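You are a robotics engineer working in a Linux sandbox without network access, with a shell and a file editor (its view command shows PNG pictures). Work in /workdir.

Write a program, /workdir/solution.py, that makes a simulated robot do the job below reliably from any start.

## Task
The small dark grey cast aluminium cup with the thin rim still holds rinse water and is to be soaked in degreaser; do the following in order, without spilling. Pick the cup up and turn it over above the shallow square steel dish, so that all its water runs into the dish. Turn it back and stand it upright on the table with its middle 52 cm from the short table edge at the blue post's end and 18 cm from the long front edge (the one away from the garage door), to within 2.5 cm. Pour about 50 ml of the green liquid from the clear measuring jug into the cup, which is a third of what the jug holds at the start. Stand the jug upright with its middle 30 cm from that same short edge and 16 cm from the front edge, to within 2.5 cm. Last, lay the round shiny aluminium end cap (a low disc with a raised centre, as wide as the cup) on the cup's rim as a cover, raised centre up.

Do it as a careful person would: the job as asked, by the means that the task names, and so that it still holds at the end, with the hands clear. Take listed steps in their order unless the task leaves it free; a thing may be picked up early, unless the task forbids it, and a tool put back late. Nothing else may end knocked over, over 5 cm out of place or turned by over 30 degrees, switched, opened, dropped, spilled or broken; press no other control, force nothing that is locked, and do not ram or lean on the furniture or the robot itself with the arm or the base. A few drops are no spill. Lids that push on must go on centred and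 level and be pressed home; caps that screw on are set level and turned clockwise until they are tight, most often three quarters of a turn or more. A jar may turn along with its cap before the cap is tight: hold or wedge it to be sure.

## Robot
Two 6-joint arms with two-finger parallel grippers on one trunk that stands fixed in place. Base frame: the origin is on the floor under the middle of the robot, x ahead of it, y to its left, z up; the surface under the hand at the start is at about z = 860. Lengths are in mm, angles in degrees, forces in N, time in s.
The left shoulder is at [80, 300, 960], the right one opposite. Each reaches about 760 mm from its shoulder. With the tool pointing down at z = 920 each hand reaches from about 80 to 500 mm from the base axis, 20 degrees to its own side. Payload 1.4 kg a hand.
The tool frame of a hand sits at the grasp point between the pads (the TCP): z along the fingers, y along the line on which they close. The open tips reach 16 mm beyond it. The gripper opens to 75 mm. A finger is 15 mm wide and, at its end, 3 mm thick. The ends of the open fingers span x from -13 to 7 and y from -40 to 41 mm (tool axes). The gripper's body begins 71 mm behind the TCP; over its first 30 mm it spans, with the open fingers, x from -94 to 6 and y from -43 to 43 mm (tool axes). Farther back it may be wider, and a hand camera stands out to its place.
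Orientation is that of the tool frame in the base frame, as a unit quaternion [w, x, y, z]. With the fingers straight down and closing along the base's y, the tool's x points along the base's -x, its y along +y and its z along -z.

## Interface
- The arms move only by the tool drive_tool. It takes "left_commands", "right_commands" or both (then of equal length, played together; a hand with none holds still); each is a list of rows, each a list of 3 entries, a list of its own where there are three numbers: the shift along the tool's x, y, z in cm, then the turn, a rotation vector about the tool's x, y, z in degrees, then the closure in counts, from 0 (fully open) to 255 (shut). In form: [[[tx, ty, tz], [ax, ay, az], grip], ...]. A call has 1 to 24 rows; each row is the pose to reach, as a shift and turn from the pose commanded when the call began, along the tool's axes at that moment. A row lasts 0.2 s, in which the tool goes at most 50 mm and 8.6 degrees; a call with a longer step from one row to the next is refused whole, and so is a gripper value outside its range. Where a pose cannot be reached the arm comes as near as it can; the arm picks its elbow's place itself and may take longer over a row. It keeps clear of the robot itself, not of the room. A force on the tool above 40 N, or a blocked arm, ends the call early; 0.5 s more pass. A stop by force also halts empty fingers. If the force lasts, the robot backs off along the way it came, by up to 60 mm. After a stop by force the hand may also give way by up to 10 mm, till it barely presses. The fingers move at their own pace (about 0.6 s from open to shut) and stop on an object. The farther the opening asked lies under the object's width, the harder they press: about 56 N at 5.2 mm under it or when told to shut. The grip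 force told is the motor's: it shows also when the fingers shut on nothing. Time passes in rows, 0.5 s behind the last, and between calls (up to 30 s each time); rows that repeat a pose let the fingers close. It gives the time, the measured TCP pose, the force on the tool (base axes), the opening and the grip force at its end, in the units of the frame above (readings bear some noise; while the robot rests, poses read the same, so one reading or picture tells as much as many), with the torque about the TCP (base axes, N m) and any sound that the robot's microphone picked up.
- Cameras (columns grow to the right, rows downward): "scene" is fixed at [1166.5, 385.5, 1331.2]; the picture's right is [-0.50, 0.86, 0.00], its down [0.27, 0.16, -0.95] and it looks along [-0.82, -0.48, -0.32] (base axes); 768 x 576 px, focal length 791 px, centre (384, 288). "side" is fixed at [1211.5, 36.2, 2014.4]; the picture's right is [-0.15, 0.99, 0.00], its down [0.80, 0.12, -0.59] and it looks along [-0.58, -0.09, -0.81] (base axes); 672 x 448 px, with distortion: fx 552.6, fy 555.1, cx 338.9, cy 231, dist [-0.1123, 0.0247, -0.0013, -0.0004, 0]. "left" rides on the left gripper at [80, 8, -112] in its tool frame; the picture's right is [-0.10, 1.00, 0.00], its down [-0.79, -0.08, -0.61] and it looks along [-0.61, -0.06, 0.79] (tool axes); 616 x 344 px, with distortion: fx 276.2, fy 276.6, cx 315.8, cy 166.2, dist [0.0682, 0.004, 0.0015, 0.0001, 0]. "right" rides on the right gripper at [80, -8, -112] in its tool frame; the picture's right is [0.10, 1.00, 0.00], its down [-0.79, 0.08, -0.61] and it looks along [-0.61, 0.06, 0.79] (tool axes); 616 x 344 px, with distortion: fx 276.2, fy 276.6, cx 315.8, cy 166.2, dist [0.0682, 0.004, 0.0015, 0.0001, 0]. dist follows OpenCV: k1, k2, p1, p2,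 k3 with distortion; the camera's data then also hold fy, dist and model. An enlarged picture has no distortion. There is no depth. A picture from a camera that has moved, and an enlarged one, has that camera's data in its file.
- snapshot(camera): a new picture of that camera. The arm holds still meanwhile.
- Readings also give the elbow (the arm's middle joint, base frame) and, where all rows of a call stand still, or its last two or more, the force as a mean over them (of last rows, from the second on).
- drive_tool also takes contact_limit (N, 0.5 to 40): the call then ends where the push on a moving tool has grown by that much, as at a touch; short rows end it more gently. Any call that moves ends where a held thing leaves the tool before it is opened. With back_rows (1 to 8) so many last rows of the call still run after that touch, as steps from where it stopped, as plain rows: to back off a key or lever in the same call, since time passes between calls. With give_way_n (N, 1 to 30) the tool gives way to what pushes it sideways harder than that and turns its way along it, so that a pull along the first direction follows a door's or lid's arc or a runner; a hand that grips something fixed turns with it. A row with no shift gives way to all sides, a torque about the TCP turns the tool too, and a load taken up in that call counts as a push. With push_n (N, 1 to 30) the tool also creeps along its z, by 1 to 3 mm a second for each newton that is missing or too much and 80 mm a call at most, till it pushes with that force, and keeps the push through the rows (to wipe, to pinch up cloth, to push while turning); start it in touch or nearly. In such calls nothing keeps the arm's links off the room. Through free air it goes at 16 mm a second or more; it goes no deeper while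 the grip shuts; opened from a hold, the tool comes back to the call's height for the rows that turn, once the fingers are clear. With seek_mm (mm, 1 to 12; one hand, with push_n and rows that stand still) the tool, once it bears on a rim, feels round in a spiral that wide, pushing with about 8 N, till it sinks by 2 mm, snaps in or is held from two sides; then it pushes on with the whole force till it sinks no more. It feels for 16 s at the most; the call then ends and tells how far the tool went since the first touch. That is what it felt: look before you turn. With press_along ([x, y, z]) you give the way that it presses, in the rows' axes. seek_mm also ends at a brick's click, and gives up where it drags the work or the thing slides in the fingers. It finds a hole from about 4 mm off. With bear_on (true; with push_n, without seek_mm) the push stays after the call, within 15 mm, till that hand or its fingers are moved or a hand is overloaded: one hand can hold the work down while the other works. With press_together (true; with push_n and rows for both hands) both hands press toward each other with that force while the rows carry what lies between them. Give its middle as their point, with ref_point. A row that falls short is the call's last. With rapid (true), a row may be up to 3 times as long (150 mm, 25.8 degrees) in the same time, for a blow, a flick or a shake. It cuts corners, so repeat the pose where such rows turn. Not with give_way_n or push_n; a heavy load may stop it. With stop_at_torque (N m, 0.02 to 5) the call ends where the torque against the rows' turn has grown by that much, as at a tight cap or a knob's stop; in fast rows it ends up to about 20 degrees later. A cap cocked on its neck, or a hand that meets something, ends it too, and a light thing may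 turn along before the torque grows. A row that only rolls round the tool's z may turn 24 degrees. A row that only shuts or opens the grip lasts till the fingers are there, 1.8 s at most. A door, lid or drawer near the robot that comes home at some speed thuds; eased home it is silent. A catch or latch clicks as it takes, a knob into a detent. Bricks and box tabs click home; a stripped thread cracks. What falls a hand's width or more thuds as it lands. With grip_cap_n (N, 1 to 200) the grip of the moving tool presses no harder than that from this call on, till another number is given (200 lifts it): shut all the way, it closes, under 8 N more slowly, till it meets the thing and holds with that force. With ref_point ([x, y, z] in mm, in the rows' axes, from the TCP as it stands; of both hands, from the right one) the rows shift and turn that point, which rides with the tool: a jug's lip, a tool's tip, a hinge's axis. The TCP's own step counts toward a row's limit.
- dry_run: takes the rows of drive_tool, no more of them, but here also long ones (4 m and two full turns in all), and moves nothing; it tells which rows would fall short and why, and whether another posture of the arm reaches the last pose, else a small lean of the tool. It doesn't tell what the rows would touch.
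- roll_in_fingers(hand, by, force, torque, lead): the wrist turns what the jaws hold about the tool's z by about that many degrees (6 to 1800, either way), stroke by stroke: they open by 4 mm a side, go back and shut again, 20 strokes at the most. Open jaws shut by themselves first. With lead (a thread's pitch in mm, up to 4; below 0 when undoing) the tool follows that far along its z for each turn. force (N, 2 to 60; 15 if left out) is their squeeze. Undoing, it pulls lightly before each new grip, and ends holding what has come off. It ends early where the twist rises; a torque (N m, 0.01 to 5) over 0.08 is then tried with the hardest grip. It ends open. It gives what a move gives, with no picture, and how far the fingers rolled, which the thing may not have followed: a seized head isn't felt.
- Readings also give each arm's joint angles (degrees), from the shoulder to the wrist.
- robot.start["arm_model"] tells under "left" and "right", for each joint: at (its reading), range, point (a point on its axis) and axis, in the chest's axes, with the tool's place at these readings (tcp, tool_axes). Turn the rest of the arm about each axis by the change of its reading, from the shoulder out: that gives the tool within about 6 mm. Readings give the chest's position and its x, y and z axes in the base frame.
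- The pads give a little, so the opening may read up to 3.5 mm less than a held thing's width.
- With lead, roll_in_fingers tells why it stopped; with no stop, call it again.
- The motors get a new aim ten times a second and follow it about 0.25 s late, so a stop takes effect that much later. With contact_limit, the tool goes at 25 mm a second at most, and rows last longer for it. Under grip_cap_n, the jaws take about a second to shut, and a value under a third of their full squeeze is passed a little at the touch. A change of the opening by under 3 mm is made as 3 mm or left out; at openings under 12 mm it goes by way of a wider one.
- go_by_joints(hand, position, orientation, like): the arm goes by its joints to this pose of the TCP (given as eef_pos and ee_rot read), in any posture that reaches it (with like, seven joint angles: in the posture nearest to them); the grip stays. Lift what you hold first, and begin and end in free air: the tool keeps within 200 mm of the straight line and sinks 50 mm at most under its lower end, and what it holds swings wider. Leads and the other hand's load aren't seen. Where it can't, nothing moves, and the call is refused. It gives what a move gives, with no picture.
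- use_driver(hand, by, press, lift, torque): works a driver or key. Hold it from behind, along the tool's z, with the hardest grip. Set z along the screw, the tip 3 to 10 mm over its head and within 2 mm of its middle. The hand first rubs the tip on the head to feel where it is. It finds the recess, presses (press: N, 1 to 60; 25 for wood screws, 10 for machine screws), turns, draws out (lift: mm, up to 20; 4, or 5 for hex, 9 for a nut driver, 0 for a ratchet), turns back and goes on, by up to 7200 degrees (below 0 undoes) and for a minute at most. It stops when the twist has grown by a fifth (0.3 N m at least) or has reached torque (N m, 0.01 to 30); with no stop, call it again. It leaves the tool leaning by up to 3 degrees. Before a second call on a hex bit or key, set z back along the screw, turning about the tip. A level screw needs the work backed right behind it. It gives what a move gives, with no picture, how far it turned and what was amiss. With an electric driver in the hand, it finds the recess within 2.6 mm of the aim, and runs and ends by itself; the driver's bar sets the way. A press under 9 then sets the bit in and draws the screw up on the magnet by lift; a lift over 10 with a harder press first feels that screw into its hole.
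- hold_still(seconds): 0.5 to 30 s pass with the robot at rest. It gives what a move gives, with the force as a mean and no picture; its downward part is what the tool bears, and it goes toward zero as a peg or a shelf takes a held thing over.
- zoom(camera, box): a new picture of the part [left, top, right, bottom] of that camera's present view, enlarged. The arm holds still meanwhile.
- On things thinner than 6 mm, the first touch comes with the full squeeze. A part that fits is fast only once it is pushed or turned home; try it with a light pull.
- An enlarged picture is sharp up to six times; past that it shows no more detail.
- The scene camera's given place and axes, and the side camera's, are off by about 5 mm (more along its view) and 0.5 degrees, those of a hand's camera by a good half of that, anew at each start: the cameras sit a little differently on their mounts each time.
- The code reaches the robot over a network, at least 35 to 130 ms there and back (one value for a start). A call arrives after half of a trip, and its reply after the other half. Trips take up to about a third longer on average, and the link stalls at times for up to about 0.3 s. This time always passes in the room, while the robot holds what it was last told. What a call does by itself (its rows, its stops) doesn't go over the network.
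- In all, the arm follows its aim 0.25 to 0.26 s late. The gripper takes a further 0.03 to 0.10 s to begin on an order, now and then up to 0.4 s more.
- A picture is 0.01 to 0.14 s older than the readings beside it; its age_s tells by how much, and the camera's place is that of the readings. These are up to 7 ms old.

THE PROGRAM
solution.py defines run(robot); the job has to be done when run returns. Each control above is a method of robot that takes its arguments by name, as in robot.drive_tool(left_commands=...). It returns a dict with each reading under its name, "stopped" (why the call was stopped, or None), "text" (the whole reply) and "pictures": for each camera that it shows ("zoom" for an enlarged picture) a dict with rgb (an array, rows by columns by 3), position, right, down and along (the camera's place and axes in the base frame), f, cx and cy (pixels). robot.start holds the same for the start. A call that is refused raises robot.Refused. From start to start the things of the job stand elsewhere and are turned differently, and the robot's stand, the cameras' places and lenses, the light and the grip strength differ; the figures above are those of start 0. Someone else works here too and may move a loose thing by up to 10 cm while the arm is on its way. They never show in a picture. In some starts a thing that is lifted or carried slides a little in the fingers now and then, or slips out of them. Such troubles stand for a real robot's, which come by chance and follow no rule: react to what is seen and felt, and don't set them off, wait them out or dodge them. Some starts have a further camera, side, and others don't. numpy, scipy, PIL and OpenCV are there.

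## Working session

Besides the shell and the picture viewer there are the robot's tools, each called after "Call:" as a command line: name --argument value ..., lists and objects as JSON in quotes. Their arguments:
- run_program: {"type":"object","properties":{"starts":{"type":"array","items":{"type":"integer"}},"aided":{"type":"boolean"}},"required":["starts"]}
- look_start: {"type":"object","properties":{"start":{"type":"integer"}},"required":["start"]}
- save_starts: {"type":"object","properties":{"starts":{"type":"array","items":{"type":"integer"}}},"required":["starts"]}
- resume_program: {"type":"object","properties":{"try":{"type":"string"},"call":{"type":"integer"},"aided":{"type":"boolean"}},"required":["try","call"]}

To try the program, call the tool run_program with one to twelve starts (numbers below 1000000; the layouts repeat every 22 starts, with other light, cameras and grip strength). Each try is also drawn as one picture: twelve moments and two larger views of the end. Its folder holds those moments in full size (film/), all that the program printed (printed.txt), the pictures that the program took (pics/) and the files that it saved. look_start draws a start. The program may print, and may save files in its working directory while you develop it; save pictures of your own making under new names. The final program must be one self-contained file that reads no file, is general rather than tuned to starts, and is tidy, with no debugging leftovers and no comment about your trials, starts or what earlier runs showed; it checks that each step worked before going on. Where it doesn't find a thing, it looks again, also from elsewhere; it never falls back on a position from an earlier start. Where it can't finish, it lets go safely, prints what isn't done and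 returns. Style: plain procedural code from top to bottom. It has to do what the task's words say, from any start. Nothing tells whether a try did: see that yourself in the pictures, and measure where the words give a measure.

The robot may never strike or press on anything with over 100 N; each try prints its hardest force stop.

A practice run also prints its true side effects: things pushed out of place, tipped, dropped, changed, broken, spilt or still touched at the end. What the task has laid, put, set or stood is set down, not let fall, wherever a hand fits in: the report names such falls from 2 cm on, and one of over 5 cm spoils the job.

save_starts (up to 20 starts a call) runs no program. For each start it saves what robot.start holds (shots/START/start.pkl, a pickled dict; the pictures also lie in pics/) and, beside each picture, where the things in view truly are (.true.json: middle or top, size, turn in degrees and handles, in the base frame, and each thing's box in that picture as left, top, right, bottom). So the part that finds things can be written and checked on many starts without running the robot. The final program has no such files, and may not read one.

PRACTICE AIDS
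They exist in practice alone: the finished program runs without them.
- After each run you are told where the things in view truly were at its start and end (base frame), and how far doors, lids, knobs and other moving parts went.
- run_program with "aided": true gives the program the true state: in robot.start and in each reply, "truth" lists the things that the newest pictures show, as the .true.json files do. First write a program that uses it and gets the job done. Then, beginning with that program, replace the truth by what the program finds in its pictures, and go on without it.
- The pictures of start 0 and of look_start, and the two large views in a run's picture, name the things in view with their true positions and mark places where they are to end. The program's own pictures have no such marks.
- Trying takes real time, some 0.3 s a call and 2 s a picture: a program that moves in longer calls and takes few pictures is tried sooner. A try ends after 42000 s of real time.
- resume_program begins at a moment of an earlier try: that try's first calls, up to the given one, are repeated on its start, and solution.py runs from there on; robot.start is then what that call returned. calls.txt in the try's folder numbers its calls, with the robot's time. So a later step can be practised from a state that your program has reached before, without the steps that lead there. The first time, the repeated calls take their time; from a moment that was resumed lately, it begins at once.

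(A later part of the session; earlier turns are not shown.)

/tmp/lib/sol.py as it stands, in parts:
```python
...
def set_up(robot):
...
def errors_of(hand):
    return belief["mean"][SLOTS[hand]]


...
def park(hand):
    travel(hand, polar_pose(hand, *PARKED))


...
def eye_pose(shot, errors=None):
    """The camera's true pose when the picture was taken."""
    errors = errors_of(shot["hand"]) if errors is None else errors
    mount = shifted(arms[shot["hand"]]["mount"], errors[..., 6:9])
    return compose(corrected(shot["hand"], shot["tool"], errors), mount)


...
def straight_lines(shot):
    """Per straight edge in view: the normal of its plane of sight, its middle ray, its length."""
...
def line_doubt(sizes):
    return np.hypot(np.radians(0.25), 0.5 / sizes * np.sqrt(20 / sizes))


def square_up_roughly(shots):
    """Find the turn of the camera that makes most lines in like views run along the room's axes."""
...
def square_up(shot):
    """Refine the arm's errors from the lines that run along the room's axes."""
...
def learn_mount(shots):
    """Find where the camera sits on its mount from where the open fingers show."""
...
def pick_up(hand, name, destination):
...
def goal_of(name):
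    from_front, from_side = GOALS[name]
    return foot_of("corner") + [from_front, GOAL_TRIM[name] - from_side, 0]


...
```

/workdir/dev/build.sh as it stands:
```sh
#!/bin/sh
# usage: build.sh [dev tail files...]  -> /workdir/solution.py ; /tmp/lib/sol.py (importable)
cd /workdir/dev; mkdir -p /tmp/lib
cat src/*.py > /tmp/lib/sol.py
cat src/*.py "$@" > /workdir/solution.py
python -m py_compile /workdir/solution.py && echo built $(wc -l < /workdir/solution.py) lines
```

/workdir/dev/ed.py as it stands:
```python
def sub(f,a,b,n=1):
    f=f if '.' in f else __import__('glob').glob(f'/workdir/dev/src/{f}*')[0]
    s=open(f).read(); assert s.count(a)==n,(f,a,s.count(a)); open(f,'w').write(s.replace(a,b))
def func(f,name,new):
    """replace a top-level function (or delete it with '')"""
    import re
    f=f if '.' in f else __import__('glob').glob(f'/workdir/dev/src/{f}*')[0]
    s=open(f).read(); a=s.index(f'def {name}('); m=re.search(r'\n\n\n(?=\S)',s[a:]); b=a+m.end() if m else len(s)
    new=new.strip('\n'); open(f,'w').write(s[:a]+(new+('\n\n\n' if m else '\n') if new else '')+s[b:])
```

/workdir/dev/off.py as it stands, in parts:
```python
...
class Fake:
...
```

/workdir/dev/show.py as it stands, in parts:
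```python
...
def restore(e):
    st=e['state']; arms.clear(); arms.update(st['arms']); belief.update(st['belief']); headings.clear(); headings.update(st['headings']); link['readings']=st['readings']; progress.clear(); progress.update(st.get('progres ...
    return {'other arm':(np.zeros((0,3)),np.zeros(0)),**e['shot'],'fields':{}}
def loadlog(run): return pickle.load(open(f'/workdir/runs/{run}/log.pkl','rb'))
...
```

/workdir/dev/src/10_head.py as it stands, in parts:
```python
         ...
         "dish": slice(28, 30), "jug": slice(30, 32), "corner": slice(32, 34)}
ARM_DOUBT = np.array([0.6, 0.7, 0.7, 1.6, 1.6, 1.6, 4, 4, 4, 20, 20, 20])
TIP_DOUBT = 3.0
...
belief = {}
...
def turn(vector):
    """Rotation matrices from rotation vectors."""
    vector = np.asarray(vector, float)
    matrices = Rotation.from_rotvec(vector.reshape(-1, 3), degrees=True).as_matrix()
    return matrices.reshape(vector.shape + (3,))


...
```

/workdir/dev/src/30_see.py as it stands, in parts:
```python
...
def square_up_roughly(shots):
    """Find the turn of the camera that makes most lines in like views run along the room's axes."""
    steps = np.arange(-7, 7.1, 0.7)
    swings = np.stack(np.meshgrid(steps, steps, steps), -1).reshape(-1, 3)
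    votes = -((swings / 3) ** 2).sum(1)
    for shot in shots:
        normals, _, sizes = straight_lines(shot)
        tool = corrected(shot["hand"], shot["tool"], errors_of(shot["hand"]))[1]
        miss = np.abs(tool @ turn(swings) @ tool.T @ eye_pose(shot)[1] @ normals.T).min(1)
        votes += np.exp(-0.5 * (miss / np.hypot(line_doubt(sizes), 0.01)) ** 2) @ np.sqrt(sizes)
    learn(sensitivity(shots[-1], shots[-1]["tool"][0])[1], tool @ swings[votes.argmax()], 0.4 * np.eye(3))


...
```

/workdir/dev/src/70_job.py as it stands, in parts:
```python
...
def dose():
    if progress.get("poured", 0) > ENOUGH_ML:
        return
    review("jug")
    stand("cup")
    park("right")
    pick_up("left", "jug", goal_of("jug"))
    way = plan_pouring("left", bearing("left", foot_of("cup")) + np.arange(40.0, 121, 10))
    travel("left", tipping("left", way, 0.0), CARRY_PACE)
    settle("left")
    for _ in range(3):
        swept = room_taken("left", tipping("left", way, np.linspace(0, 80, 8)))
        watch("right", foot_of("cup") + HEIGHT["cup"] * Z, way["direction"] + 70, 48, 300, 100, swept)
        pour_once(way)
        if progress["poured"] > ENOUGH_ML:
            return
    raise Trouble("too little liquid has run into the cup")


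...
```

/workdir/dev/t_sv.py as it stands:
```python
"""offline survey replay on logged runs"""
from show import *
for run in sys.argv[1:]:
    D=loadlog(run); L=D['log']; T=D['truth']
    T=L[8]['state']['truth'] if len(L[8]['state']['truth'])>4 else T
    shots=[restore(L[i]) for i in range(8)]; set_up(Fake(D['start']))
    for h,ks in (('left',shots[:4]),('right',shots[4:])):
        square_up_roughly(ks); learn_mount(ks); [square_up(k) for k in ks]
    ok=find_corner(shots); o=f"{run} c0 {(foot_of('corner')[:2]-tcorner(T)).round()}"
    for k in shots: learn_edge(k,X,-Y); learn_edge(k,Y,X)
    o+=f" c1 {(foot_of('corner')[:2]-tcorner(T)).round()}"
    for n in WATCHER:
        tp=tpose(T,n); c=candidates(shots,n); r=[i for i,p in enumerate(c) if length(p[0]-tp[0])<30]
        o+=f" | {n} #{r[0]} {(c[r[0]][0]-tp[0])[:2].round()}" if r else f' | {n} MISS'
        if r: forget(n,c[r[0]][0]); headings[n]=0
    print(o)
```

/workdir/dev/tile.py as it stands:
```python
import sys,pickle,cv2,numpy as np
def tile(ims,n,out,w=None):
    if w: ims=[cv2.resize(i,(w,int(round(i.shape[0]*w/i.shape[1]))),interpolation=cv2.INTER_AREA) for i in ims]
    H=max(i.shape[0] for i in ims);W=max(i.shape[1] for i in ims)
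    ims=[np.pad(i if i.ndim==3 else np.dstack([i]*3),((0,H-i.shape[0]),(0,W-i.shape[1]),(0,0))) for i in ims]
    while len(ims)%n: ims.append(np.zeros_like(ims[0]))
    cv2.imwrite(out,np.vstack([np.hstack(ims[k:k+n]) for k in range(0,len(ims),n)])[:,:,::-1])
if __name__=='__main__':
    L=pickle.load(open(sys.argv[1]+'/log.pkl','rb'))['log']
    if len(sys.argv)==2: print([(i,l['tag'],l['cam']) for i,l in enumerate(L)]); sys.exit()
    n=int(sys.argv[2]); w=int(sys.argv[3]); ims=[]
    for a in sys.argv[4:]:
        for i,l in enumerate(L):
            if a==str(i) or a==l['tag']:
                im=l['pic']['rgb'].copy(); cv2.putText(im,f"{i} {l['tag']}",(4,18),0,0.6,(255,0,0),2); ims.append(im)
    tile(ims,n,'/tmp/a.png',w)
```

```bash
cd /workdir/dev; cp -r src /tmp/src_016; cat > /tmp/e.py <<'EOF'
import sys; sys.path.insert(0,'/workdir/dev')
from ed import *
sub('70','''    park("right")
    pick_up("left", "jug", goal_of("jug"))
    way''','''    park("right")
    pick_up("left", "jug", goal_of("jug"))
    park("right")
    way''')
sub('10','ARM_DOUBT = np.array([0.6, 0.7, 0.7, 1.6, 1.6, 1.6, 4, 4, 4, 20, 20, 20])','ARM_DOUBT = np.array([0.6, 0.7, 0.7, 3, 3, 3, 4, 4, 4, 30, 30, 30])')
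sub('30','steps = np.arange(-7, 7.1, 0.7)','steps = np.arange(-14.0, 15)')
sub('30','votes = -((swings / 3) ** 2).sum(1)','votes = -((swings / 5) ** 2).sum(1)')
sub('30','np.hypot(line_doubt(sizes), 0.01)','np.hypot(line_doubt(sizes), 0.012)')
EOF
python /tmp/e.py; ./build.sh hooks.py x7.py; time python t_sv.py 016_start9 016_start3 016_start14 016_start6 016_start12 016_start16 015_start0 015_start1 015_start7
```

```text
built 1661 lines
016_start9 c0 [ 4. -9.] c1 [ 5. -8.] | jug #0 [11.  2.] | dish #0 [2. 4.] | cup #0 [ 6. -1.] | cap #0 [ 6. -1.]
016_start3 c0 [ 3. -5.] c1 [ 3. -4.] | jug #0 [8. 4.] | dish #0 [ 3. 10.] | cup #0 [5. 2.] | cap #0 [ 4. -0.]
016_start14 c0 [ 2. -8.] c1 [ 4. -5.] | jug #0 [15.  1.] | dish #0 [8. 0.] | cup #0 [3. 0.] | cap #0 [ 1. -1.]
016_start6 c0 [  3. -10.] c1 [ 3. -6.] | jug #0 [ 7. -4.] | dish #0 [-2. -3.] | cup #0 [ 5. -0.] | cap #0 [ 4. -2.]
016_start12 c0 [ 2. -5.] c1 [ 3. -7.] | jug #0 [11. -2.] | dish #0 [-6. -3.] | cup #0 [5. 1.] | cap #0 [4. 1.]
016_start16 c0 [ 2. -9.] c1 [ 4. -5.] | jug #0 [ 7. -5.] | dish #0 [-5. -6.] | cup #0 [ 4. -2.] | cap #0 [ 7. -1.]
015_start0 c0 [ 4. -6.] c1 [ 4. -5.] | jug #0 [ 4. -1.] | dish #0 [-10.   7.] | cup #0 [7. 1.] | cap #0 [5. 2.]
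015_start1 c0 [ 1. -7.] c1 [ 2. -7.] | jug #0 [12. -2.] | dish #0 [-5.  2.] | cup #0 [4. 2.] | cap #0 [6. 1.]
015_start7 c0 [ 3. -2.] c1 [ 4. -7.] | jug #0 [14.  2.] | dish #0 [-8. -1.] | cup #0 [8. 0.] | cap #0 [ 2. -3.]
real	0m54.277s
user	0m57.307s
sys	0m3.842s
```

```bash
cd /workdir/dev; cat > /tmp/q3.py <<'EOF'
import sys; sys.path.insert(0,'/workdir/dev')
from show import *
import copy
run=sys.argv[1]; D=loadlog(run); L=D['log']
def best_swing(shot,errors=None):
    steps = np.arange(-5, 5.1, 0.4); swings = np.stack(np.meshgrid(steps, steps, steps), -1).reshape(-1, 3)
    normals,_,sizes=straight_lines(shot); R=eye_pose(shot,errors)[1]
    miss=np.abs(turn(swings)@R@normals.T).min(1); v=np.exp(-0.5*(miss/np.hypot(line_doubt(sizes),0.007))**2)@np.sqrt(sizes)
    return swings[v.argmax()].round(1),v.max().round(),v[len(v)//2].round(),len(sizes)
shots=[restore(L[i]) for i in range(8)]; set_up(Fake(D['start']))
for h,ks in (('left',shots[:4]),('right',shots[4:])):
    square_up_roughly(ks); learn_mount(ks); [square_up(k) for k in ks]
for i,e in enumerate(L):
    if i>=8 and e['box'] is None and e['shot']['hand']==sys.argv[2]:
        b=copy.deepcopy(belief); k=restore(e); belief.update(b)
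        pre=best_swing(k); square_up(k); print(i,e['tag'][-18:],'pre',*pre,'post',best_swing(k)[0],errors_of(k['hand']).round(1))
EOF
python /tmp/q3.py 016_start9 right | head -40
```

```text
10 sight/look/shoot pre [-0.2  0.6 -0.2] 328.0 124.0 122 post [-0.2  0.2 -0.2] [ 0.   0.6  0.5  9.3  2.2 -1.6 -0.6  0.4 -0.1 41.2 -6.  -2.2]
12 sight/look/shoot pre [ 0.2  0.2 -0.2] 263.0 41.0 81 post [-0.2  0.2 -0.2] [ 0.   0.6  0.5  9.3  2.2 -1.4 -0.6  0.4 -0.1 41.3 -6.  -2.2]
14 sight/look/shoot pre [-0.2  0.2 -0.2] 305.0 115.0 125 post [-0.2  0.2 -0.2] [ 0.   0.6  0.5  9.4  2.2 -1.4 -0.6  0.4 -0.1 41.3 -6.  -2.2]
16 sight/look/shoot pre [ 0.2  0.2 -0.2] 322.0 53.0 112 post [-0.2  0.2  0.2] [ 0.1  0.6  0.5  9.5  2.2 -1.2 -0.6  0.4 -0.1 41.3 -6.6 -2.2]
18 sight/look/shoot pre [-0.2  0.2  0.2] 329.0 70.0 117 post [-0.2  0.2  0.2] [ 0.1  0.6  0.5  9.5  2.2 -1.2 -0.6  0.4 -0.1 41.3 -6.7 -2.2]
20 sight/look/shoot pre [-0.6  0.2  0.2] 255.0 60.0 90 post [-0.2  0.2  0.2] [ 0.1  0.6  0.5  9.7  2.1 -1.4 -0.6  0.4 -0.1 41.3 -6.4 -2.2]
22 ck_seat/look/shoot pre [-0.2  0.2  0.2] 244.0 79.0 94 post [-0.2  0.2  0.2] [ 0.1  0.6  0.5  9.7  2.2 -1.5 -0.6  0.4 -0.1 41.3 -6.5 -2.2]
24 ck_seat/look/shoot pre [-0.2  0.2 -0.2] 270.0 70.0 99 post [-0.2  0.2 -0.2] [ 0.1  0.6  0.6  9.9  2.  -1.5 -0.6  0.4 -0.1 41.3 -6.4 -2.2]
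28 ck_seat/look/shoot pre [0.2 0.2 0.2] 421.0 180.0 136 post [ 0.2 -0.2 -0.2] [ 0.   0.6  0.6  9.9  2.3 -1.6 -0.6  0.4 -0.1 41.3 -6.1 -2.2]
30 ck_seat/look/shoot pre [-0.2  0.2  0.2] 216.0 85.0 111 post [-0.2  0.2  0.2] [ 0.   0.6  0.6  9.9  2.3 -1.5 -0.6  0.4 -0.1 41.3 -6.1 -2.2]
32 ck_seat/look/shoot pre [ 0.2 -0.2 -0.2] 291.0 92.0 120 post [ 0.2 -0.2 -0.2] [ 0.   0.6  0.5  9.8  2.3 -1.4 -0.6  0.4 -0.1 41.3 -6.1 -2.2]
34 sight/look/shoot pre [ 0.2 -0.2  0.2] 314.0 63.0 90 post [ 0.2 -0.2  0.2] [-0.   0.6  0.5  9.7  2.3 -1.5 -0.6  0.4 -0.1 41.3 -5.9 -2.2]
36 sight/look/shoot pre [-0.6 -0.2 -0.2] 388.0 218.0 158 post [-0.2 -0.2 -0.2] [-0.   0.6  0.5  9.5  2.1 -1.5 -0.6  0.4 -0.1 41.3 -6.  -2.2]
38 sight/look/shoot pre [ 0.2  0.2 -0.2] 294.0 59.0 90 post [0.2 0.2 0.2] [-0.   0.6  0.5  9.5  2.2 -1.4 -0.6  0.4 -0.1 41.3 -6.  -2.2]
40 sight/look/shoot pre [-0.2  0.6  0.2] 272.0 85.0 105 post [-0.2  0.2  0.2] [-0.1  0.6  0.5  9.6  2.3 -1.4 -0.6  0.4 -0.1 41.3 -5.9 -2.2]
48 ck_seat/look/shoot pre [-0.6  0.2 -0.2] 140.0 21.0 38 post [-0.2 -0.2 -0.2] [-0.1  0.6  0.5  9.7  2.1 -1.3 -0.6  0.4 -0.1 41.3 -5.9 -2.2]
50 sight/look/shoot pre [ 0.2 -0.2  0.2] 333.0 109.0 125 post [ 0.2 -0.2  0.2] [-0.1  0.6  0.5  9.7  2.2 -1.4 -0.6  0.4 -0.1 41.3 -5.9 -2.2]
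52 sight/look/shoot pre [-0.2 -0.2  0.6] 353.0 153.0 153 post [-0.2  0.2  0.2] [-0.   0.6  0.5  9.6  2.2 -1.7 -0.6  0.4 -0.1 41.3 -5.9 -2.2]
54 sight/look/shoot pre [ 0.2  0.2 -0.2] 301.0 58.0 94 post [0.2 0.2 0.2] [-0.   0.6  0.5  9.5  2.3 -1.5 -0.6  0.4 -0.1 41.3 -5.9 -2.2]
56 ck_seat/look/shoot pre [-0.6  0.2 -0.6] 137.0 40.0 40 post [-0.6  0.2 -0.2] [-0.1  0.6  0.5  9.6  2.1 -1.3 -0.6  0.4 -0.1 41.3 -6.  -2.2]
58 ck_seat/look/shoot pre [-0.6  0.2 -0.2] 142.0 41.0 41 post [-0.2 -0.2 -0.2] [-0.1  0.6  0.5  9.7  1.9 -1.3 -0.6  0.4 -0.1 41.3 -6.  -2.2]
62 sight/look/shoot pre [ 0.2 -0.2  0.6] 398.0 168.0 150 post [ 0.2 -0.2  0.2] [-0.   0.6  0.5  9.6  2.1 -1.4 -0.6  0.4 -0.1 41.3 -6.  -2.2]
64 sight/look/shoot pre [0.2 0.2 0.2] 311.0 83.0 96 post [0.2 0.2 0.2] [-0.   0.6  0.5  9.6  2.2 -1.3 -0.6  0.4 -0.1 41.3 -6.  -2.2]
66 sight/look/shoot pre [ 0.2 -0.2  0.2] 356.0 142.0 141 post [ 0.2 -0.2  0.2] [-0.   0.6  0.5  9.6  2.2 -1.4 -0.6  0.4 -0.1 41.3 -6.  -2.2]
68 sight/look/shoot pre [-0.2  0.2  0.2] 379.0 176.0 151 post [0.2 0.2 0.2] [ 0.   0.6  0.5  9.6  2.3 -1.5 -0.6  0.4 -0.1 41.3 -6.  -2.2]
70 sight/look/shoot pre [ 0.2 -0.2 -0.2] 316.0 60.0 88 post [0.2 0.2 0.2] [ 0.   0.6  0.5  9.6  2.3 -1.4 -0.6  0.4 -0.1 41.3 -6.  -2.2]
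72 sight/look/shoot pre [-0.2  0.2 -0.2] 353.0 117.0 139 post [-0.2  0.2 -0.2] [ 0.   0.6  0.5  9.7  2.2 -1.4 -0.6  0.4 -0.1 41.3 -6.  -2.2]
80 ck_seat/look/shoot pre [-0.6 -0.2 -0.6] 125.0 33.0 44 post [-0.6 -0.2 -0.2] [-0.1  0.6  0.5  9.7  2.  -1.4 -0.6  0.4 -0.1 41.3 -6.  -2.2]
82 sight/look/shoot pre [ 0.2 -0.2  0.2] 321.0 96.0 122 post [ 0.2 -0.2  0.2] [-0.1  0.6  0.5  9.7  2.1 -1.4 -0.6  0.4 -0.1 41.3 -6.  -2.2]
84 sight/look/shoot pre [ 0.2 -0.2  0.6] 344.0 153.0 144 post [ 0.2 -0.2  0.2] [-0.   0.6  0.5  9.7  2.3 -1.6 -0.6  0.4 -0.1 41.3 -6.  -2.2]
86 sight/look/shoot pre [ 0.2 -0.2 -0.2] 306.0 56.0 78 post [0.2 0.2 0.2] [-0.   0.6  0.5  9.6  2.3 -1.5 -0.6  0.4 -0.1 41.3 -6.  -2.2]
88 ck_seat/look/shoot pre [-0.6  0.2 -0.6] 130.0 31.0 44 post [-0.2 -0.2 -0.2] [-0.1  0.6  0.5  9.7  2.1 -1.3 -0.6  0.4 -0.1 41.3 -6.  -2.2]
90 ck_seat/look/shoot pre [-0.2 -0.2 -0.2] 138.0 40.0 50 post [-0.2 -0.2 -0.2] [-0.1  0.6  0.5  9.7  1.9 -1.4 -0.6  0.4 -0.1 41.3 -6.  -2.2]
94 sight/look/shoot pre [-0.2 -0.6 -0.2] 372.0 136.0 144 post [-0.2 -0.2 -0.2] [-0.   0.6  0.5  9.5  2.  -1.3 -0.6  0.4 -0.1 41.3 -6.  -2.2]
96 sight/look/shoot pre [0.2 0.2 0.2] 325.0 76.0 97 post [0.2 0.2 0.2] [-0.   0.6  0.5  9.6  2.1 -1.4 -0.6  0.4 -0.1 41.3 -6.  -2.2]
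98 sight/look/shoot pre [0.2 0.2 0.2] 364.0 141.0 135 post [ 0.2 -0.2  0.2] [-0.   0.6  0.5  9.6  2.2 -1.5 -0.6  0.4 -0.1 41.3 -6.  -2.2]
100 sight/look/shoot pre [-0.2 -0.2  0.2] 343.0 158.0 151 post [-0.2 -0.2  0.2] [ 0.   0.6  0.5  9.6  2.2 -1.7 -0.6  0.4 -0.1 41.3 -6.  -2.2]
102 sight/look/shoot pre [ 0.2 -0.2 -0.2] 337.0 68.0 96 post [ 0.2 -0.2 -0.2] [ 0.   0.6  0.5  9.5  2.2 -1.5 -0.6  0.4 -0.1 41.3 -6.  -2.2]
104 sight/look/shoot pre [0.2 0.2 0.2] 352.0 118.0 140 post [ 0.2 -0.2  0.2] [ 0.   0.6  0.5  9.5  2.3 -1.5 -0.6  0.4 -0.1 41.3 -6.  -2.2]
112 ck_seat/look/shoot pre [-0.6  0.2 -0.6] 130.0 31.0 42 post [-0.6  0.2 -0.2] [-0.   0.6  0.5  9.7  2.  -1.4 -0.6  0.4 -0.1 41.3 -6.  -2.2]
```

```bash
cd /workdir/dev; grep -n "fit .* jug" /workdir/runs/016_start6/dev.txt | cut -c1-140 | head -20; python show.py 016_start6 | tr ' ' '\n' | grep -n check_seat | head -20 | tr '\n' ' '
```

```text
4:[21 25.8]  fit 9 jug at [682.1, 373.6, 864.5] moved [-12.2, 5.2, 4.5] [0.0, 0.0, 0.0] q 0.54 seen 0.96
5:[21 25.8]  fit 9 jug at [681.6, 373.5, 865.0] moved [-0.5, -0.1, 0.5] [0.0, 0.0, 0.1] q 0.55 seen 0.96
48:[142 224.2]  fit 43 jug at [680.8, 371.6, 861.1] moved [-1.2, -4.4, 1.1] [0.0, -0.0, -0.1] q 0.51 seen 0.93
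52:[150 238.8]  fit 45 jug at [681.1, 370.5, 860.7] moved [-0.4, -2.9, 0.7] [-0.0, 0.0, -0.3] q 0.41 seen 0.70
53:[157 244.9]  fit 47 jug at [681.5, 373.4, 860.8] moved [-0.1, 1.6, 0.8] [-0.0, -0.0, 0.1] q 0.47 seen 0.66
54:[171 266.6]  fit 48 jug at [677.6, 368.7, 876.8] moved [1.5, -0.6, 9.2] [-1.9, 1.0, 1.4] q 0.48 seen 0.39
55:[172 266.6]  fit 49 jug at [678.1, 368.3, 876.5] moved [2.0, -0.9, 0.8] [-0.4, -0.6, 1.4] q 0.49 seen 0.39
56:[172 266.6]  fit 49 jug at [677.3, 366.5, 877.2] moved [-0.3, -2.2, 0.3] [0.2, -0.8, 1.7] q 0.56 seen 0.38
63:[192 302.4]  fit 56 jug at [680.8, 374.4, 884.9] moved [0.1, 2.5, 6.8] [-1.4, 1.1, 0.9] q 0.50 seen 0.40
64:[193 302.4]  fit 57 jug at [679.9, 372.5, 885.1] moved [1.2, -0.4, -0.3] [-0.3, -0.5, -0.2] q 0.45 seen 0.38
65:[193 302.4]  fit 57 jug at [679.1, 372.0, 885.3] moved [-1.6, -2.4, 0.3] [0.0, -0.1, 0.9] q 0.56 seen 0.39
66:[199 309.4]  fit 58 jug at [682.1, 376.9, 867.1] moved [1.9, 5.0, 7.5] [1.3, -0.2, -0.6] q 0.48 seen 0.40
67:[200 309.4]  fit 59 jug at [681.3, 371.7, 867.7] moved [1.0, -0.2, 0.2] [0.5, -1.1, 0.5] q 0.52 seen 0.41
68:[200 309.4]  fit 59 jug at [683.8, 379.7, 864.9] moved [1.6, 2.8, -2.2] [-0.8, -0.3, 0.5] q 0.54 seen 0.39
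70:[211 335.3]  fit 61 jug at [683.3, 365.3, 860.0] moved [0.1, -5.6, -0.0] [-0.0, -0.0, 0.0] q 0.51 seen 0.84
77:[233 361.1]  fit 75 jug at [684.5, 365.4, 859.9] moved [1.1, 0.2, -0.1] [-0.0, -0.0, -0.4] q 0.51 seen 0.84
81:[240 374.4]  fit 77 jug at [684.7, 365.6, 859.9] moved [0.6, 0.3, -0.1] [-0.0, -0.0, 0.1] q 0.46 seen 0.69
82:[245 378.5]  fit 79 jug at [684.4, 368.4, 859.6] moved [0.2, 2.8, -0.4] [-0.0, -0.0, 1.3] q 0.50 seen 0.66
83:[256 397.9]  fit 80 jug at [681.6, 368.9, 870.9] moved [1.4, 8.5, 4.7] [-0.7, 0.4, 1.7] q 0.46 seen 0.38
84:[257 397.9]  fit 81 jug at [679.7, 361.8, 873.4] moved [-0.4, 1.3, -0.7] [-1.5, -0.0, 2.5] q 0.54 seen 0.39
23:22:check_seat/look/shoot 24:23:check_seat/enlarge/shoot 25:24:check_seat/look/shoot 26:25:check_seat/enlarge/shoot 29:28:check_seat/look/shoot 30:29:check_seat/enlarge/shoot 31:30:check_seat/look/shoot 32:31:check_seat/enlarge/shoot 33:32:check_seat/look/shoot 34:33:check_seat/enlarge/shoot 49:48:check_seat/look/shoot 50:49:check_seat/enlarge/shoot 57:56:check_seat/look/shoot 58:57:check_seat/enlarge/shoot 59:58:check_seat/look/shoot 60:59:check_seat/enlarge/shoot 81:80:check_seat/look/shoot 82:81:check_seat/enlarge/shoot 89:88:check_seat/look/shoot 90:89:check_seat/enlarge/shoot 
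```

```bash
cd /workdir/dev; python show.py 016_start6 3 520 48 49 47 016_start9:48 016_start9:49 016_start14:48 015_start0:48 015_start0:49 015_start1:48
```

```text
(no output)
```

View /tmp/a.png

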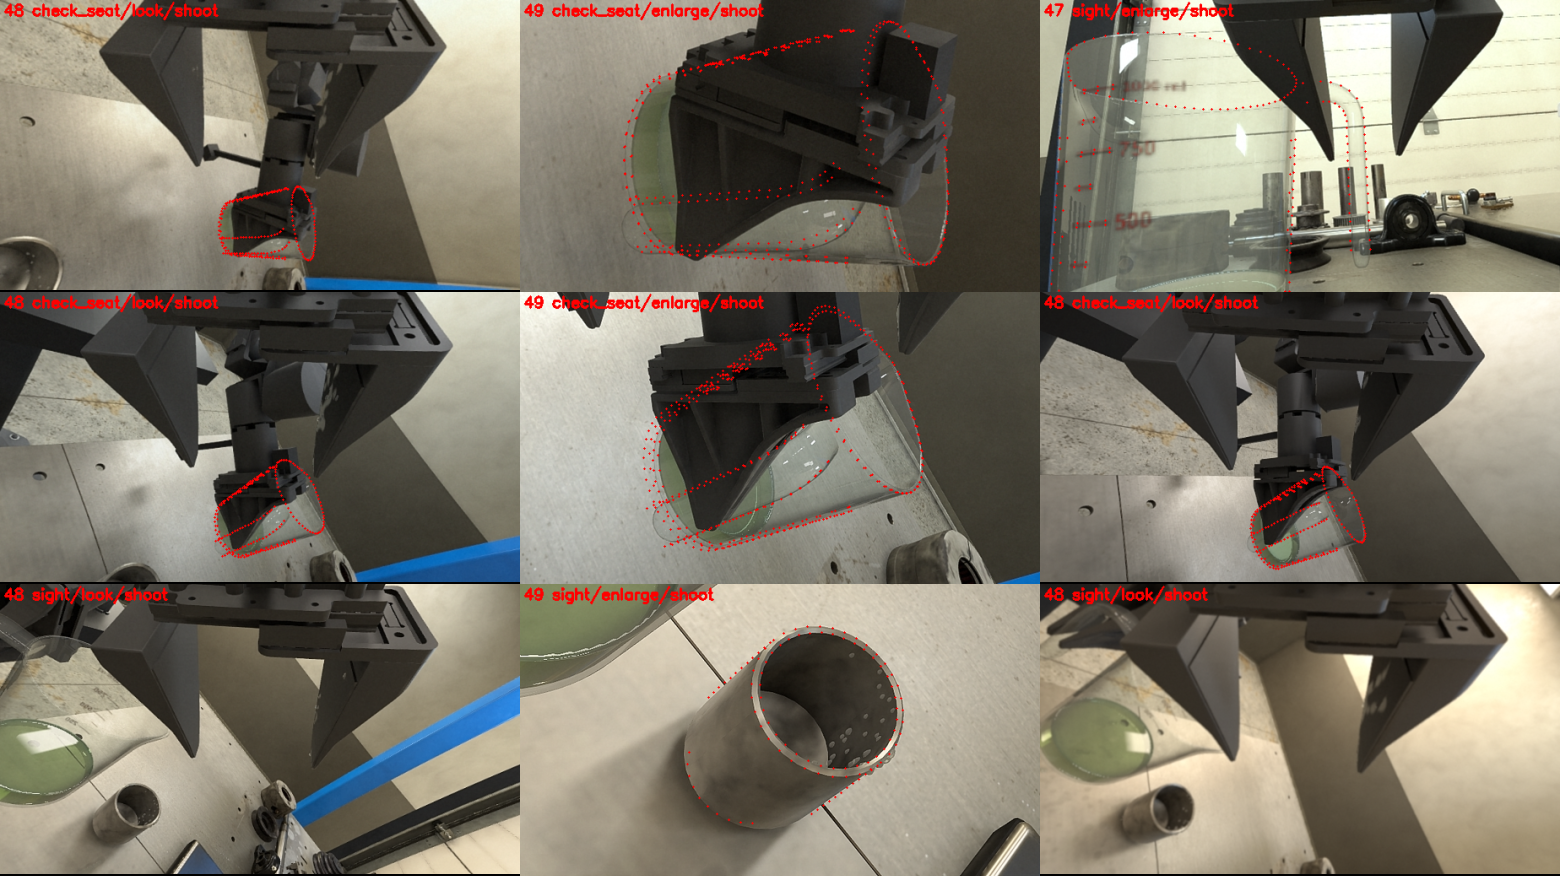

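```bash
cd /workdir/dev; cat t_jl.py; cat t_seat.py; cat raw.py; cat > /tmp/q4.py <<'EOF'
import sys,glob; sys.path.insert(0,'/workdir/dev')
from show import *
for d in sorted(glob.glob('/workdir/runs/0[01]*/log.pkl')):
    run=d.split('/')[-2]
    try: L=loadlog(run)['log']
    except Exception: continue
    r=[]
    for i,e in enumerate(L):
        try:
            if e['shot'].get('hand')=='left' and e['state']['arms']['left']['load']: r.append(f"{i}{'z' if e['box'] else ''}")
        except Exception: pass
    if r: print(run,' '.join(r))
EOF
python /tmp/q4.py
```

```text
from show import *
ims=[]; cache={}
for a in sys.argv[1:]:
    run,i=a.split(':'); L=cache.setdefault(run,None) or loadlog(run)['log']; cache[run]=L
    e=L[int(i)]; k=restore(e); f=e['fits'][-1]; pose=compose(eye_pose(k),f[1])
    near=azimuth_of(eye_pose(k)[0]-pose[0]); zs=np.arange(-5,45,0.125); A=near+np.arange(-180,181,1.0)
    W=sample(k['rgb'].astype(np.float32),project(k,pose[0]+0.987*((48.3+0.0685*zs[:,None,None])*level(A)+zs[:,None,None]*Z)))
    im=cv2.resize(np.clip(W,0,255).astype(np.uint8)[::-1],(900,400))
    for z in range(0,41,5): cv2.line(im,(0,(45-z)*8),(20,(45-z)*8),(255,0,0),1); cv2.line(im,(440,(45-z)*8),(460,(45-z)*8),(255,0,0),1); cv2.putText(im,str(z),(22,(45-z)*8+4),0,0.45,(255,0,0))
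    cv2.putText(im,a,(100,14),0,0.5,(255,0,0),1); ims.append(im)
while len(ims)%2: ims.append(ims[0]*0)
cv2.imwrite('/tmp/a.png',np.vstack([np.hstack(ims[i:i+2]) for i in range(0,len(ims),2)])[...,::-1])
"""replay check_seat on logged pictures; print the seat (thing's foot in the tool frame)"""
from show import *
want=sys.argv[1]
for run in sys.argv[2:]:
    L=loadlog(run)['log']; prev=None
    for i,e in enumerate(L[:-1]):
        if 'check_seat/look' not in e['tag']: continue
        k=restore(e); h='left' if arms['left']['load'] else 'right'; a=arms[h]
        if a['load'][0]!=want: continue
        if prev is None: a['firm seat']=a.get('firm seat',a.get('first seat',a['load'][1])); a['grip height']=inverse(a['load'][1])[0][2]
        else: a.update(prev)
        mine=dict(a); c=restore(L[i+1]); arms[h].update({x:mine[x] for x in('load','firm seat','grip height')}); a=arms[h]
        sol.look=lambda h:k; sol.enlarge=lambda *x:c; Q=[]
        sol.fit=lambda *x,**y:(lambda r:(Q.append(r[1]),r)[1])(fit(*x,**y))
        ok=check_seat(h)
        if prev is None: a['firm seat']=a['load'][1]
        prev={x:a[x] for x in('load','firm seat','grip height')}; p=held_pose(h); T=L[i+1]['state']['truth'].get(NAMES[want])
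        print(run,i+1,ok,'q',np.round(Q,2),'seat',a['load'][1][0].round(1),'tilt',tilt_of(p[1]).round(1),T and (T.get('tilt'),(p[0]+p[1]@[-15*(want=='jug'),0,HEIGHT[want]/2]-T['centre']).round()))
import sys; sys.path.insert(0,'/workdir/dev')
from show import *
ims=[]
for a in sys.argv[3:]:
    run,i=a.split(':'); L=loadlog(run)['log']
    for j,e in enumerate(L):
        if str(j)==i or (not i[0].isdigit() and i in e['tag']):
            im=e['shot']['rgb']; im=(im[::-1,::-1] if 'hand' in e['shot'] else im).copy(); cv2.putText(im,f'{run}:{j}',(4,18),0,0.6,(255,0,0),2); ims.append(im)
tile(ims,int(sys.argv[1]),'/tmp/a.png',int(sys.argv[2]))
009_start2 33 34 35 36 38 40 42 44 46 48 50 51
010_start2 6 7 8
```

```bash
cd /workdir/dev; python raw.py 3 520 009_start2:33 009_start2:34 009_start2:35 009_start2:36 009_start2:40 009_start2:46 009_start2:51 010_start2:6 015_start0:44 015_start0:46 015_start0:47 015_start1:45
```

```text
(no output)
```

View /tmp/a.png

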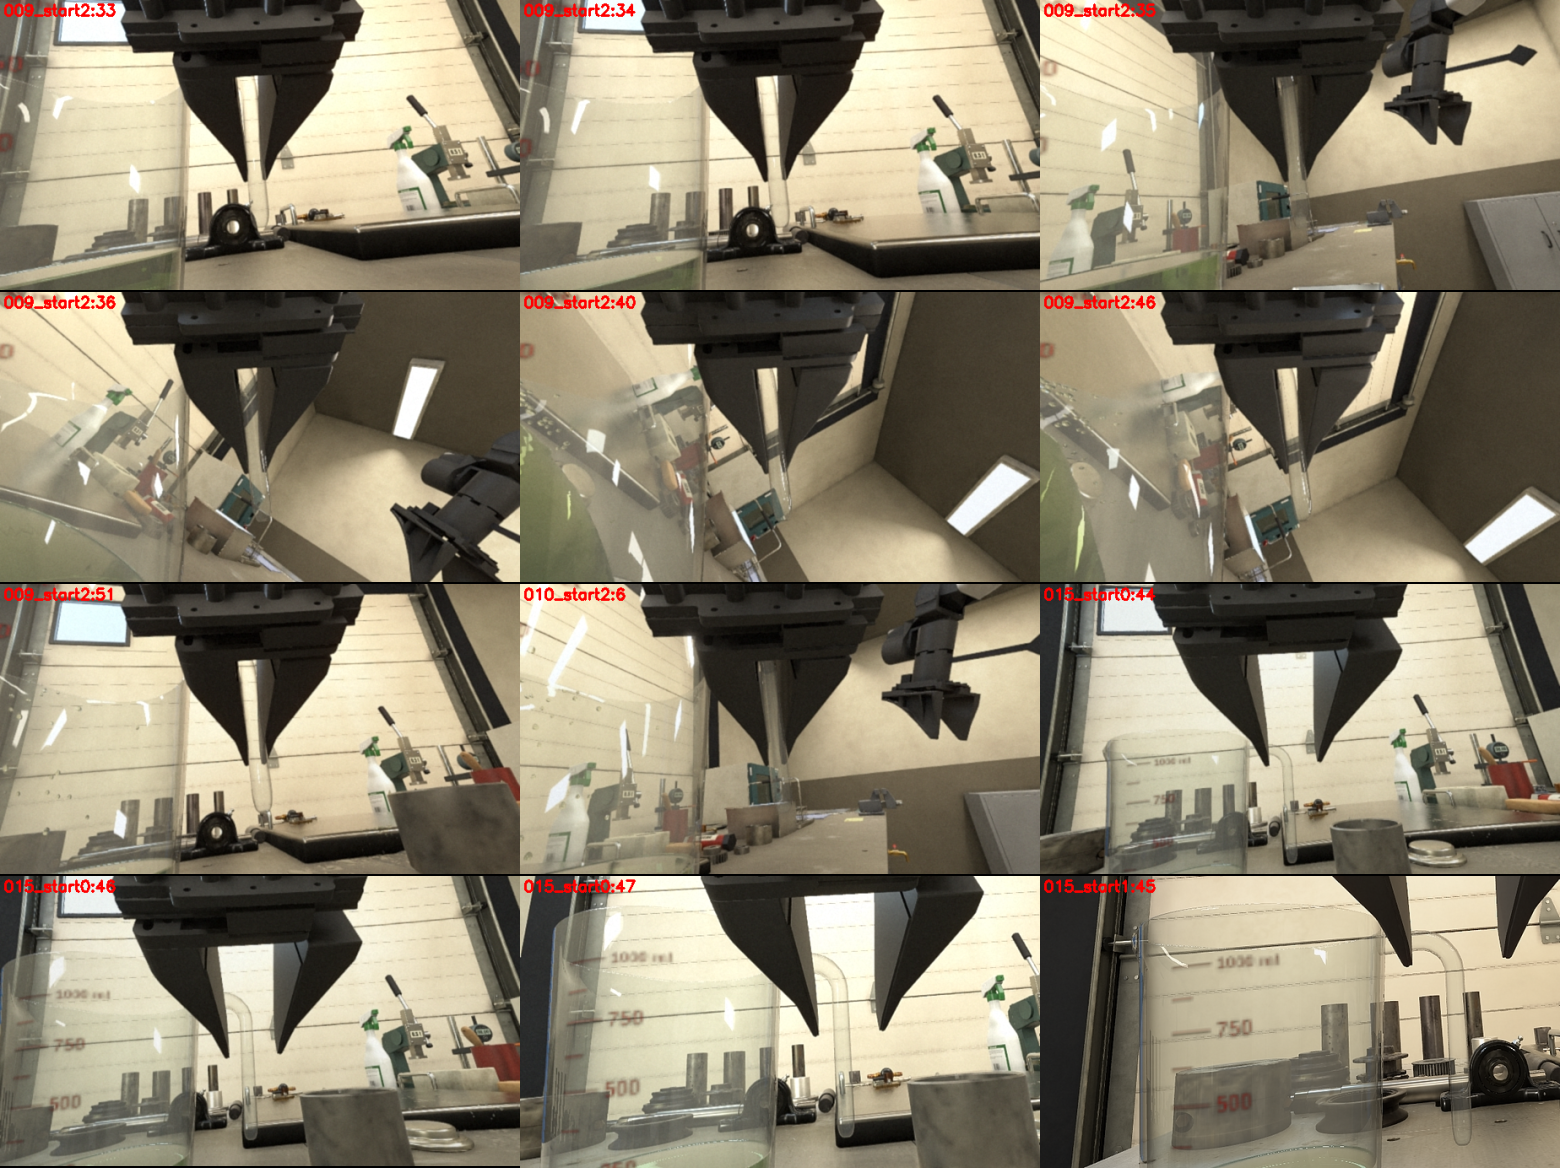

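```bash
cd /workdir/dev; cat t_plan.py | head -40; cat off.py | head -60
```

```text
from off import *
import json,glob
def layout(i):
    st=pickle.load(open(f'/workdir/shots/{i}/start.pkl','rb')); T={}
    for f in glob.glob(f'/workdir/shots/{i}/pics/*.true.json'):
        for t in json.load(open(f))['things']: T[t['name']]=t
    set_up(Fake(st)); link['readings']=dict(st)
    for n in SOLIDS:
        p,R=tpose(T,n); forget(n,p); headings[n]=azimuth_of(R[:,0])
    forget('corner',tcorner(T))
    for h in HANDS: put(h,polar_pose(h,*PARKED))
    return T
def put(h,pose):
    x,y,z,w=Rotation.from_matrix(pose[1]).as_quat(); link['readings'].update({h+'_eef_pos':pose[0],h+'_ee_rot':[w,x,y,z]}); arms[h]['commanded']=pose
def fdrive(h,j,pace=1): put(h,forward(h,j[-1]))
sol.drive=fdrive
def eye(h,p):
    v=compose(true_pose(h),arms[h]['mount'])[0]-p; return f"az{azimuth_of(-v):.0f} el{np.degrees(np.arcsin(v[2]/length(v))):.0f} d{length(v):.0f}"
if __name__=='__main__':
  for i in map(int,sys.argv[1:]) if sys.argv[1:] else range(22):
   o=f'{i}'
   try:
    layout(i); t0=time.time()
    for h in HANDS: [travel(h,polar_pose(h,*v)) for v in VIEWS[h]+MORE_VIEWS+[PARKED]]
    for n,h in WATCHER.items(): watch(h,foot_of(n)); travel(h,polar_pose(h,*PARKED))
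    g=plan_grasp('right','cup',goal_of('cup')); arms['right']['load']='cup',inverse(grasp_on('cup',g[0])); link['readings']['right_opening']=62
    w=plan_emptying('right'); o+=f" cup p{g[0]:.0f} | psi {azimuth_of(w['lip']):.0f} d{w['direction']-bearing('right',foot_of('dish')):.0f} max{w['tilts'][-1]:.0f} H{(w['places'][[0,8,12,16,20,-1],2]-TABLE).astype(int)}"
    put('right',tipping('right',w,0.0)); watch('left',foot_of('dish')); o+=' '+eye('left',foot_of('dish'))
    for h in HANDS: put(h,polar_pose(h,*PARKED))
    arms['right']['load']=None; forget('cup',goal_of('cup')); link['readings']['right_opening']=75
    g=plan_grasp('left','jug',goal_of('jug')); arms['left']['load']='jug',inverse(grasp_on('jug',g[0])); link['readings']['left_opening']=11
    h='left'; w=plan_pouring(h,bearing(h,foot_of('cup'))+np.arange(40.,121,10)); o+=f" | jug p{g[0]:.0f} d{w['direction']:.0f} s{w['spare'].min():.0f} H{(w['places'][[0,4,8,12,13,14,15],2]-TABLE).astype(int)}"
    put(h,tipping(h,w,0.0)); watch('right',foot_of('cup')+55*Z,w['direction']+70,48,300,100,room_taken(h,tipping(h,w,np.linspace(0,80,8)))); o+=' '+eye('right',foot_of('cup')+55*Z)
    for h in HANDS: put(h,polar_pose(h,*PARKED))
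    arms['left']['load']=None; forget('jug',goal_of('jug'))
    g=plan_grasp('right','cap',goal_of('cup')+55*Z); o+=f"| cap p{g[0]:.0f} s{g[1]-bearing('right',foot_of('cap')):.0f}"
   except Trouble as e: o+=f' TROUBLE {e}'
   print(o,round(time.time()-t0,1))
"""offline helpers: replay logged pictures through the solution's perception"""
import sys,pickle,time; sys.path[:0]=['/tmp/lib','/workdir/dev']
import sol; from sol import *
from tile import tile
np.set_printoptions(suppress=True,linewidth=200,precision=2)
NAMES=dict(cup='cast filter bowl',dish='square weighing dish',jug='measuring jug',cap='round bearing end cap',tab='table front strip')
class Fake:
    def __init__(s,start): s.start=start
def tpose(T,n):
    t=T[NAMES[n]]; p=np.array(t['centre'],float); p[2]=860; yaw=t['yaw']+(180 if n=='jug' else 0)
    if n=='jug': p+=15*level(float(yaw))
    return p,about(Z,yaw)
def tcorner(T): t=T[NAMES['tab']]['top']; return np.array([t[0]-135,t[1]+790])
def old(run,s):
    D=pickle.load(open(f'/workdir/runs/{run}_start{s}/log.pkl','rb')); set_up(Fake(D['start'])); out=[]
    for l in D['log']:
        if l['cam'] in HANDS:
            h=l['cam']; out.append(dict(l['pic'],hand=h,tool=compose(camera_pose(l['pic']),inverse(arms[h]['mount'])),opening=l['read'][h+'_opening'],fields={},**{'other arm':(np.zeros((0,3)),np.zeros(0))},tag=l['tag'],box=l['box']))
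    return D,out
def drawn(shot,items,scale=1,mask=False):
    im=shot['rgb'].copy()
    if mask: im[open_view(shot)<0.5,2]=160
    im=cv2.resize(im,None,fx=scale,fy=scale,interpolation=cv2.INTER_CUBIC)
    for shape,pose in items:
        L=shape(compose(inverse(pose),eye_pose(shot))[0])
        for u,v in project(shot,pose[0]+L[:,:3]@pose[1].T)*scale:
            if abs(u)<1e4 and abs(v)<1e4: cv2.circle(im,(int(u),int(v)),1,(255,0,0),-1)
    return im
```

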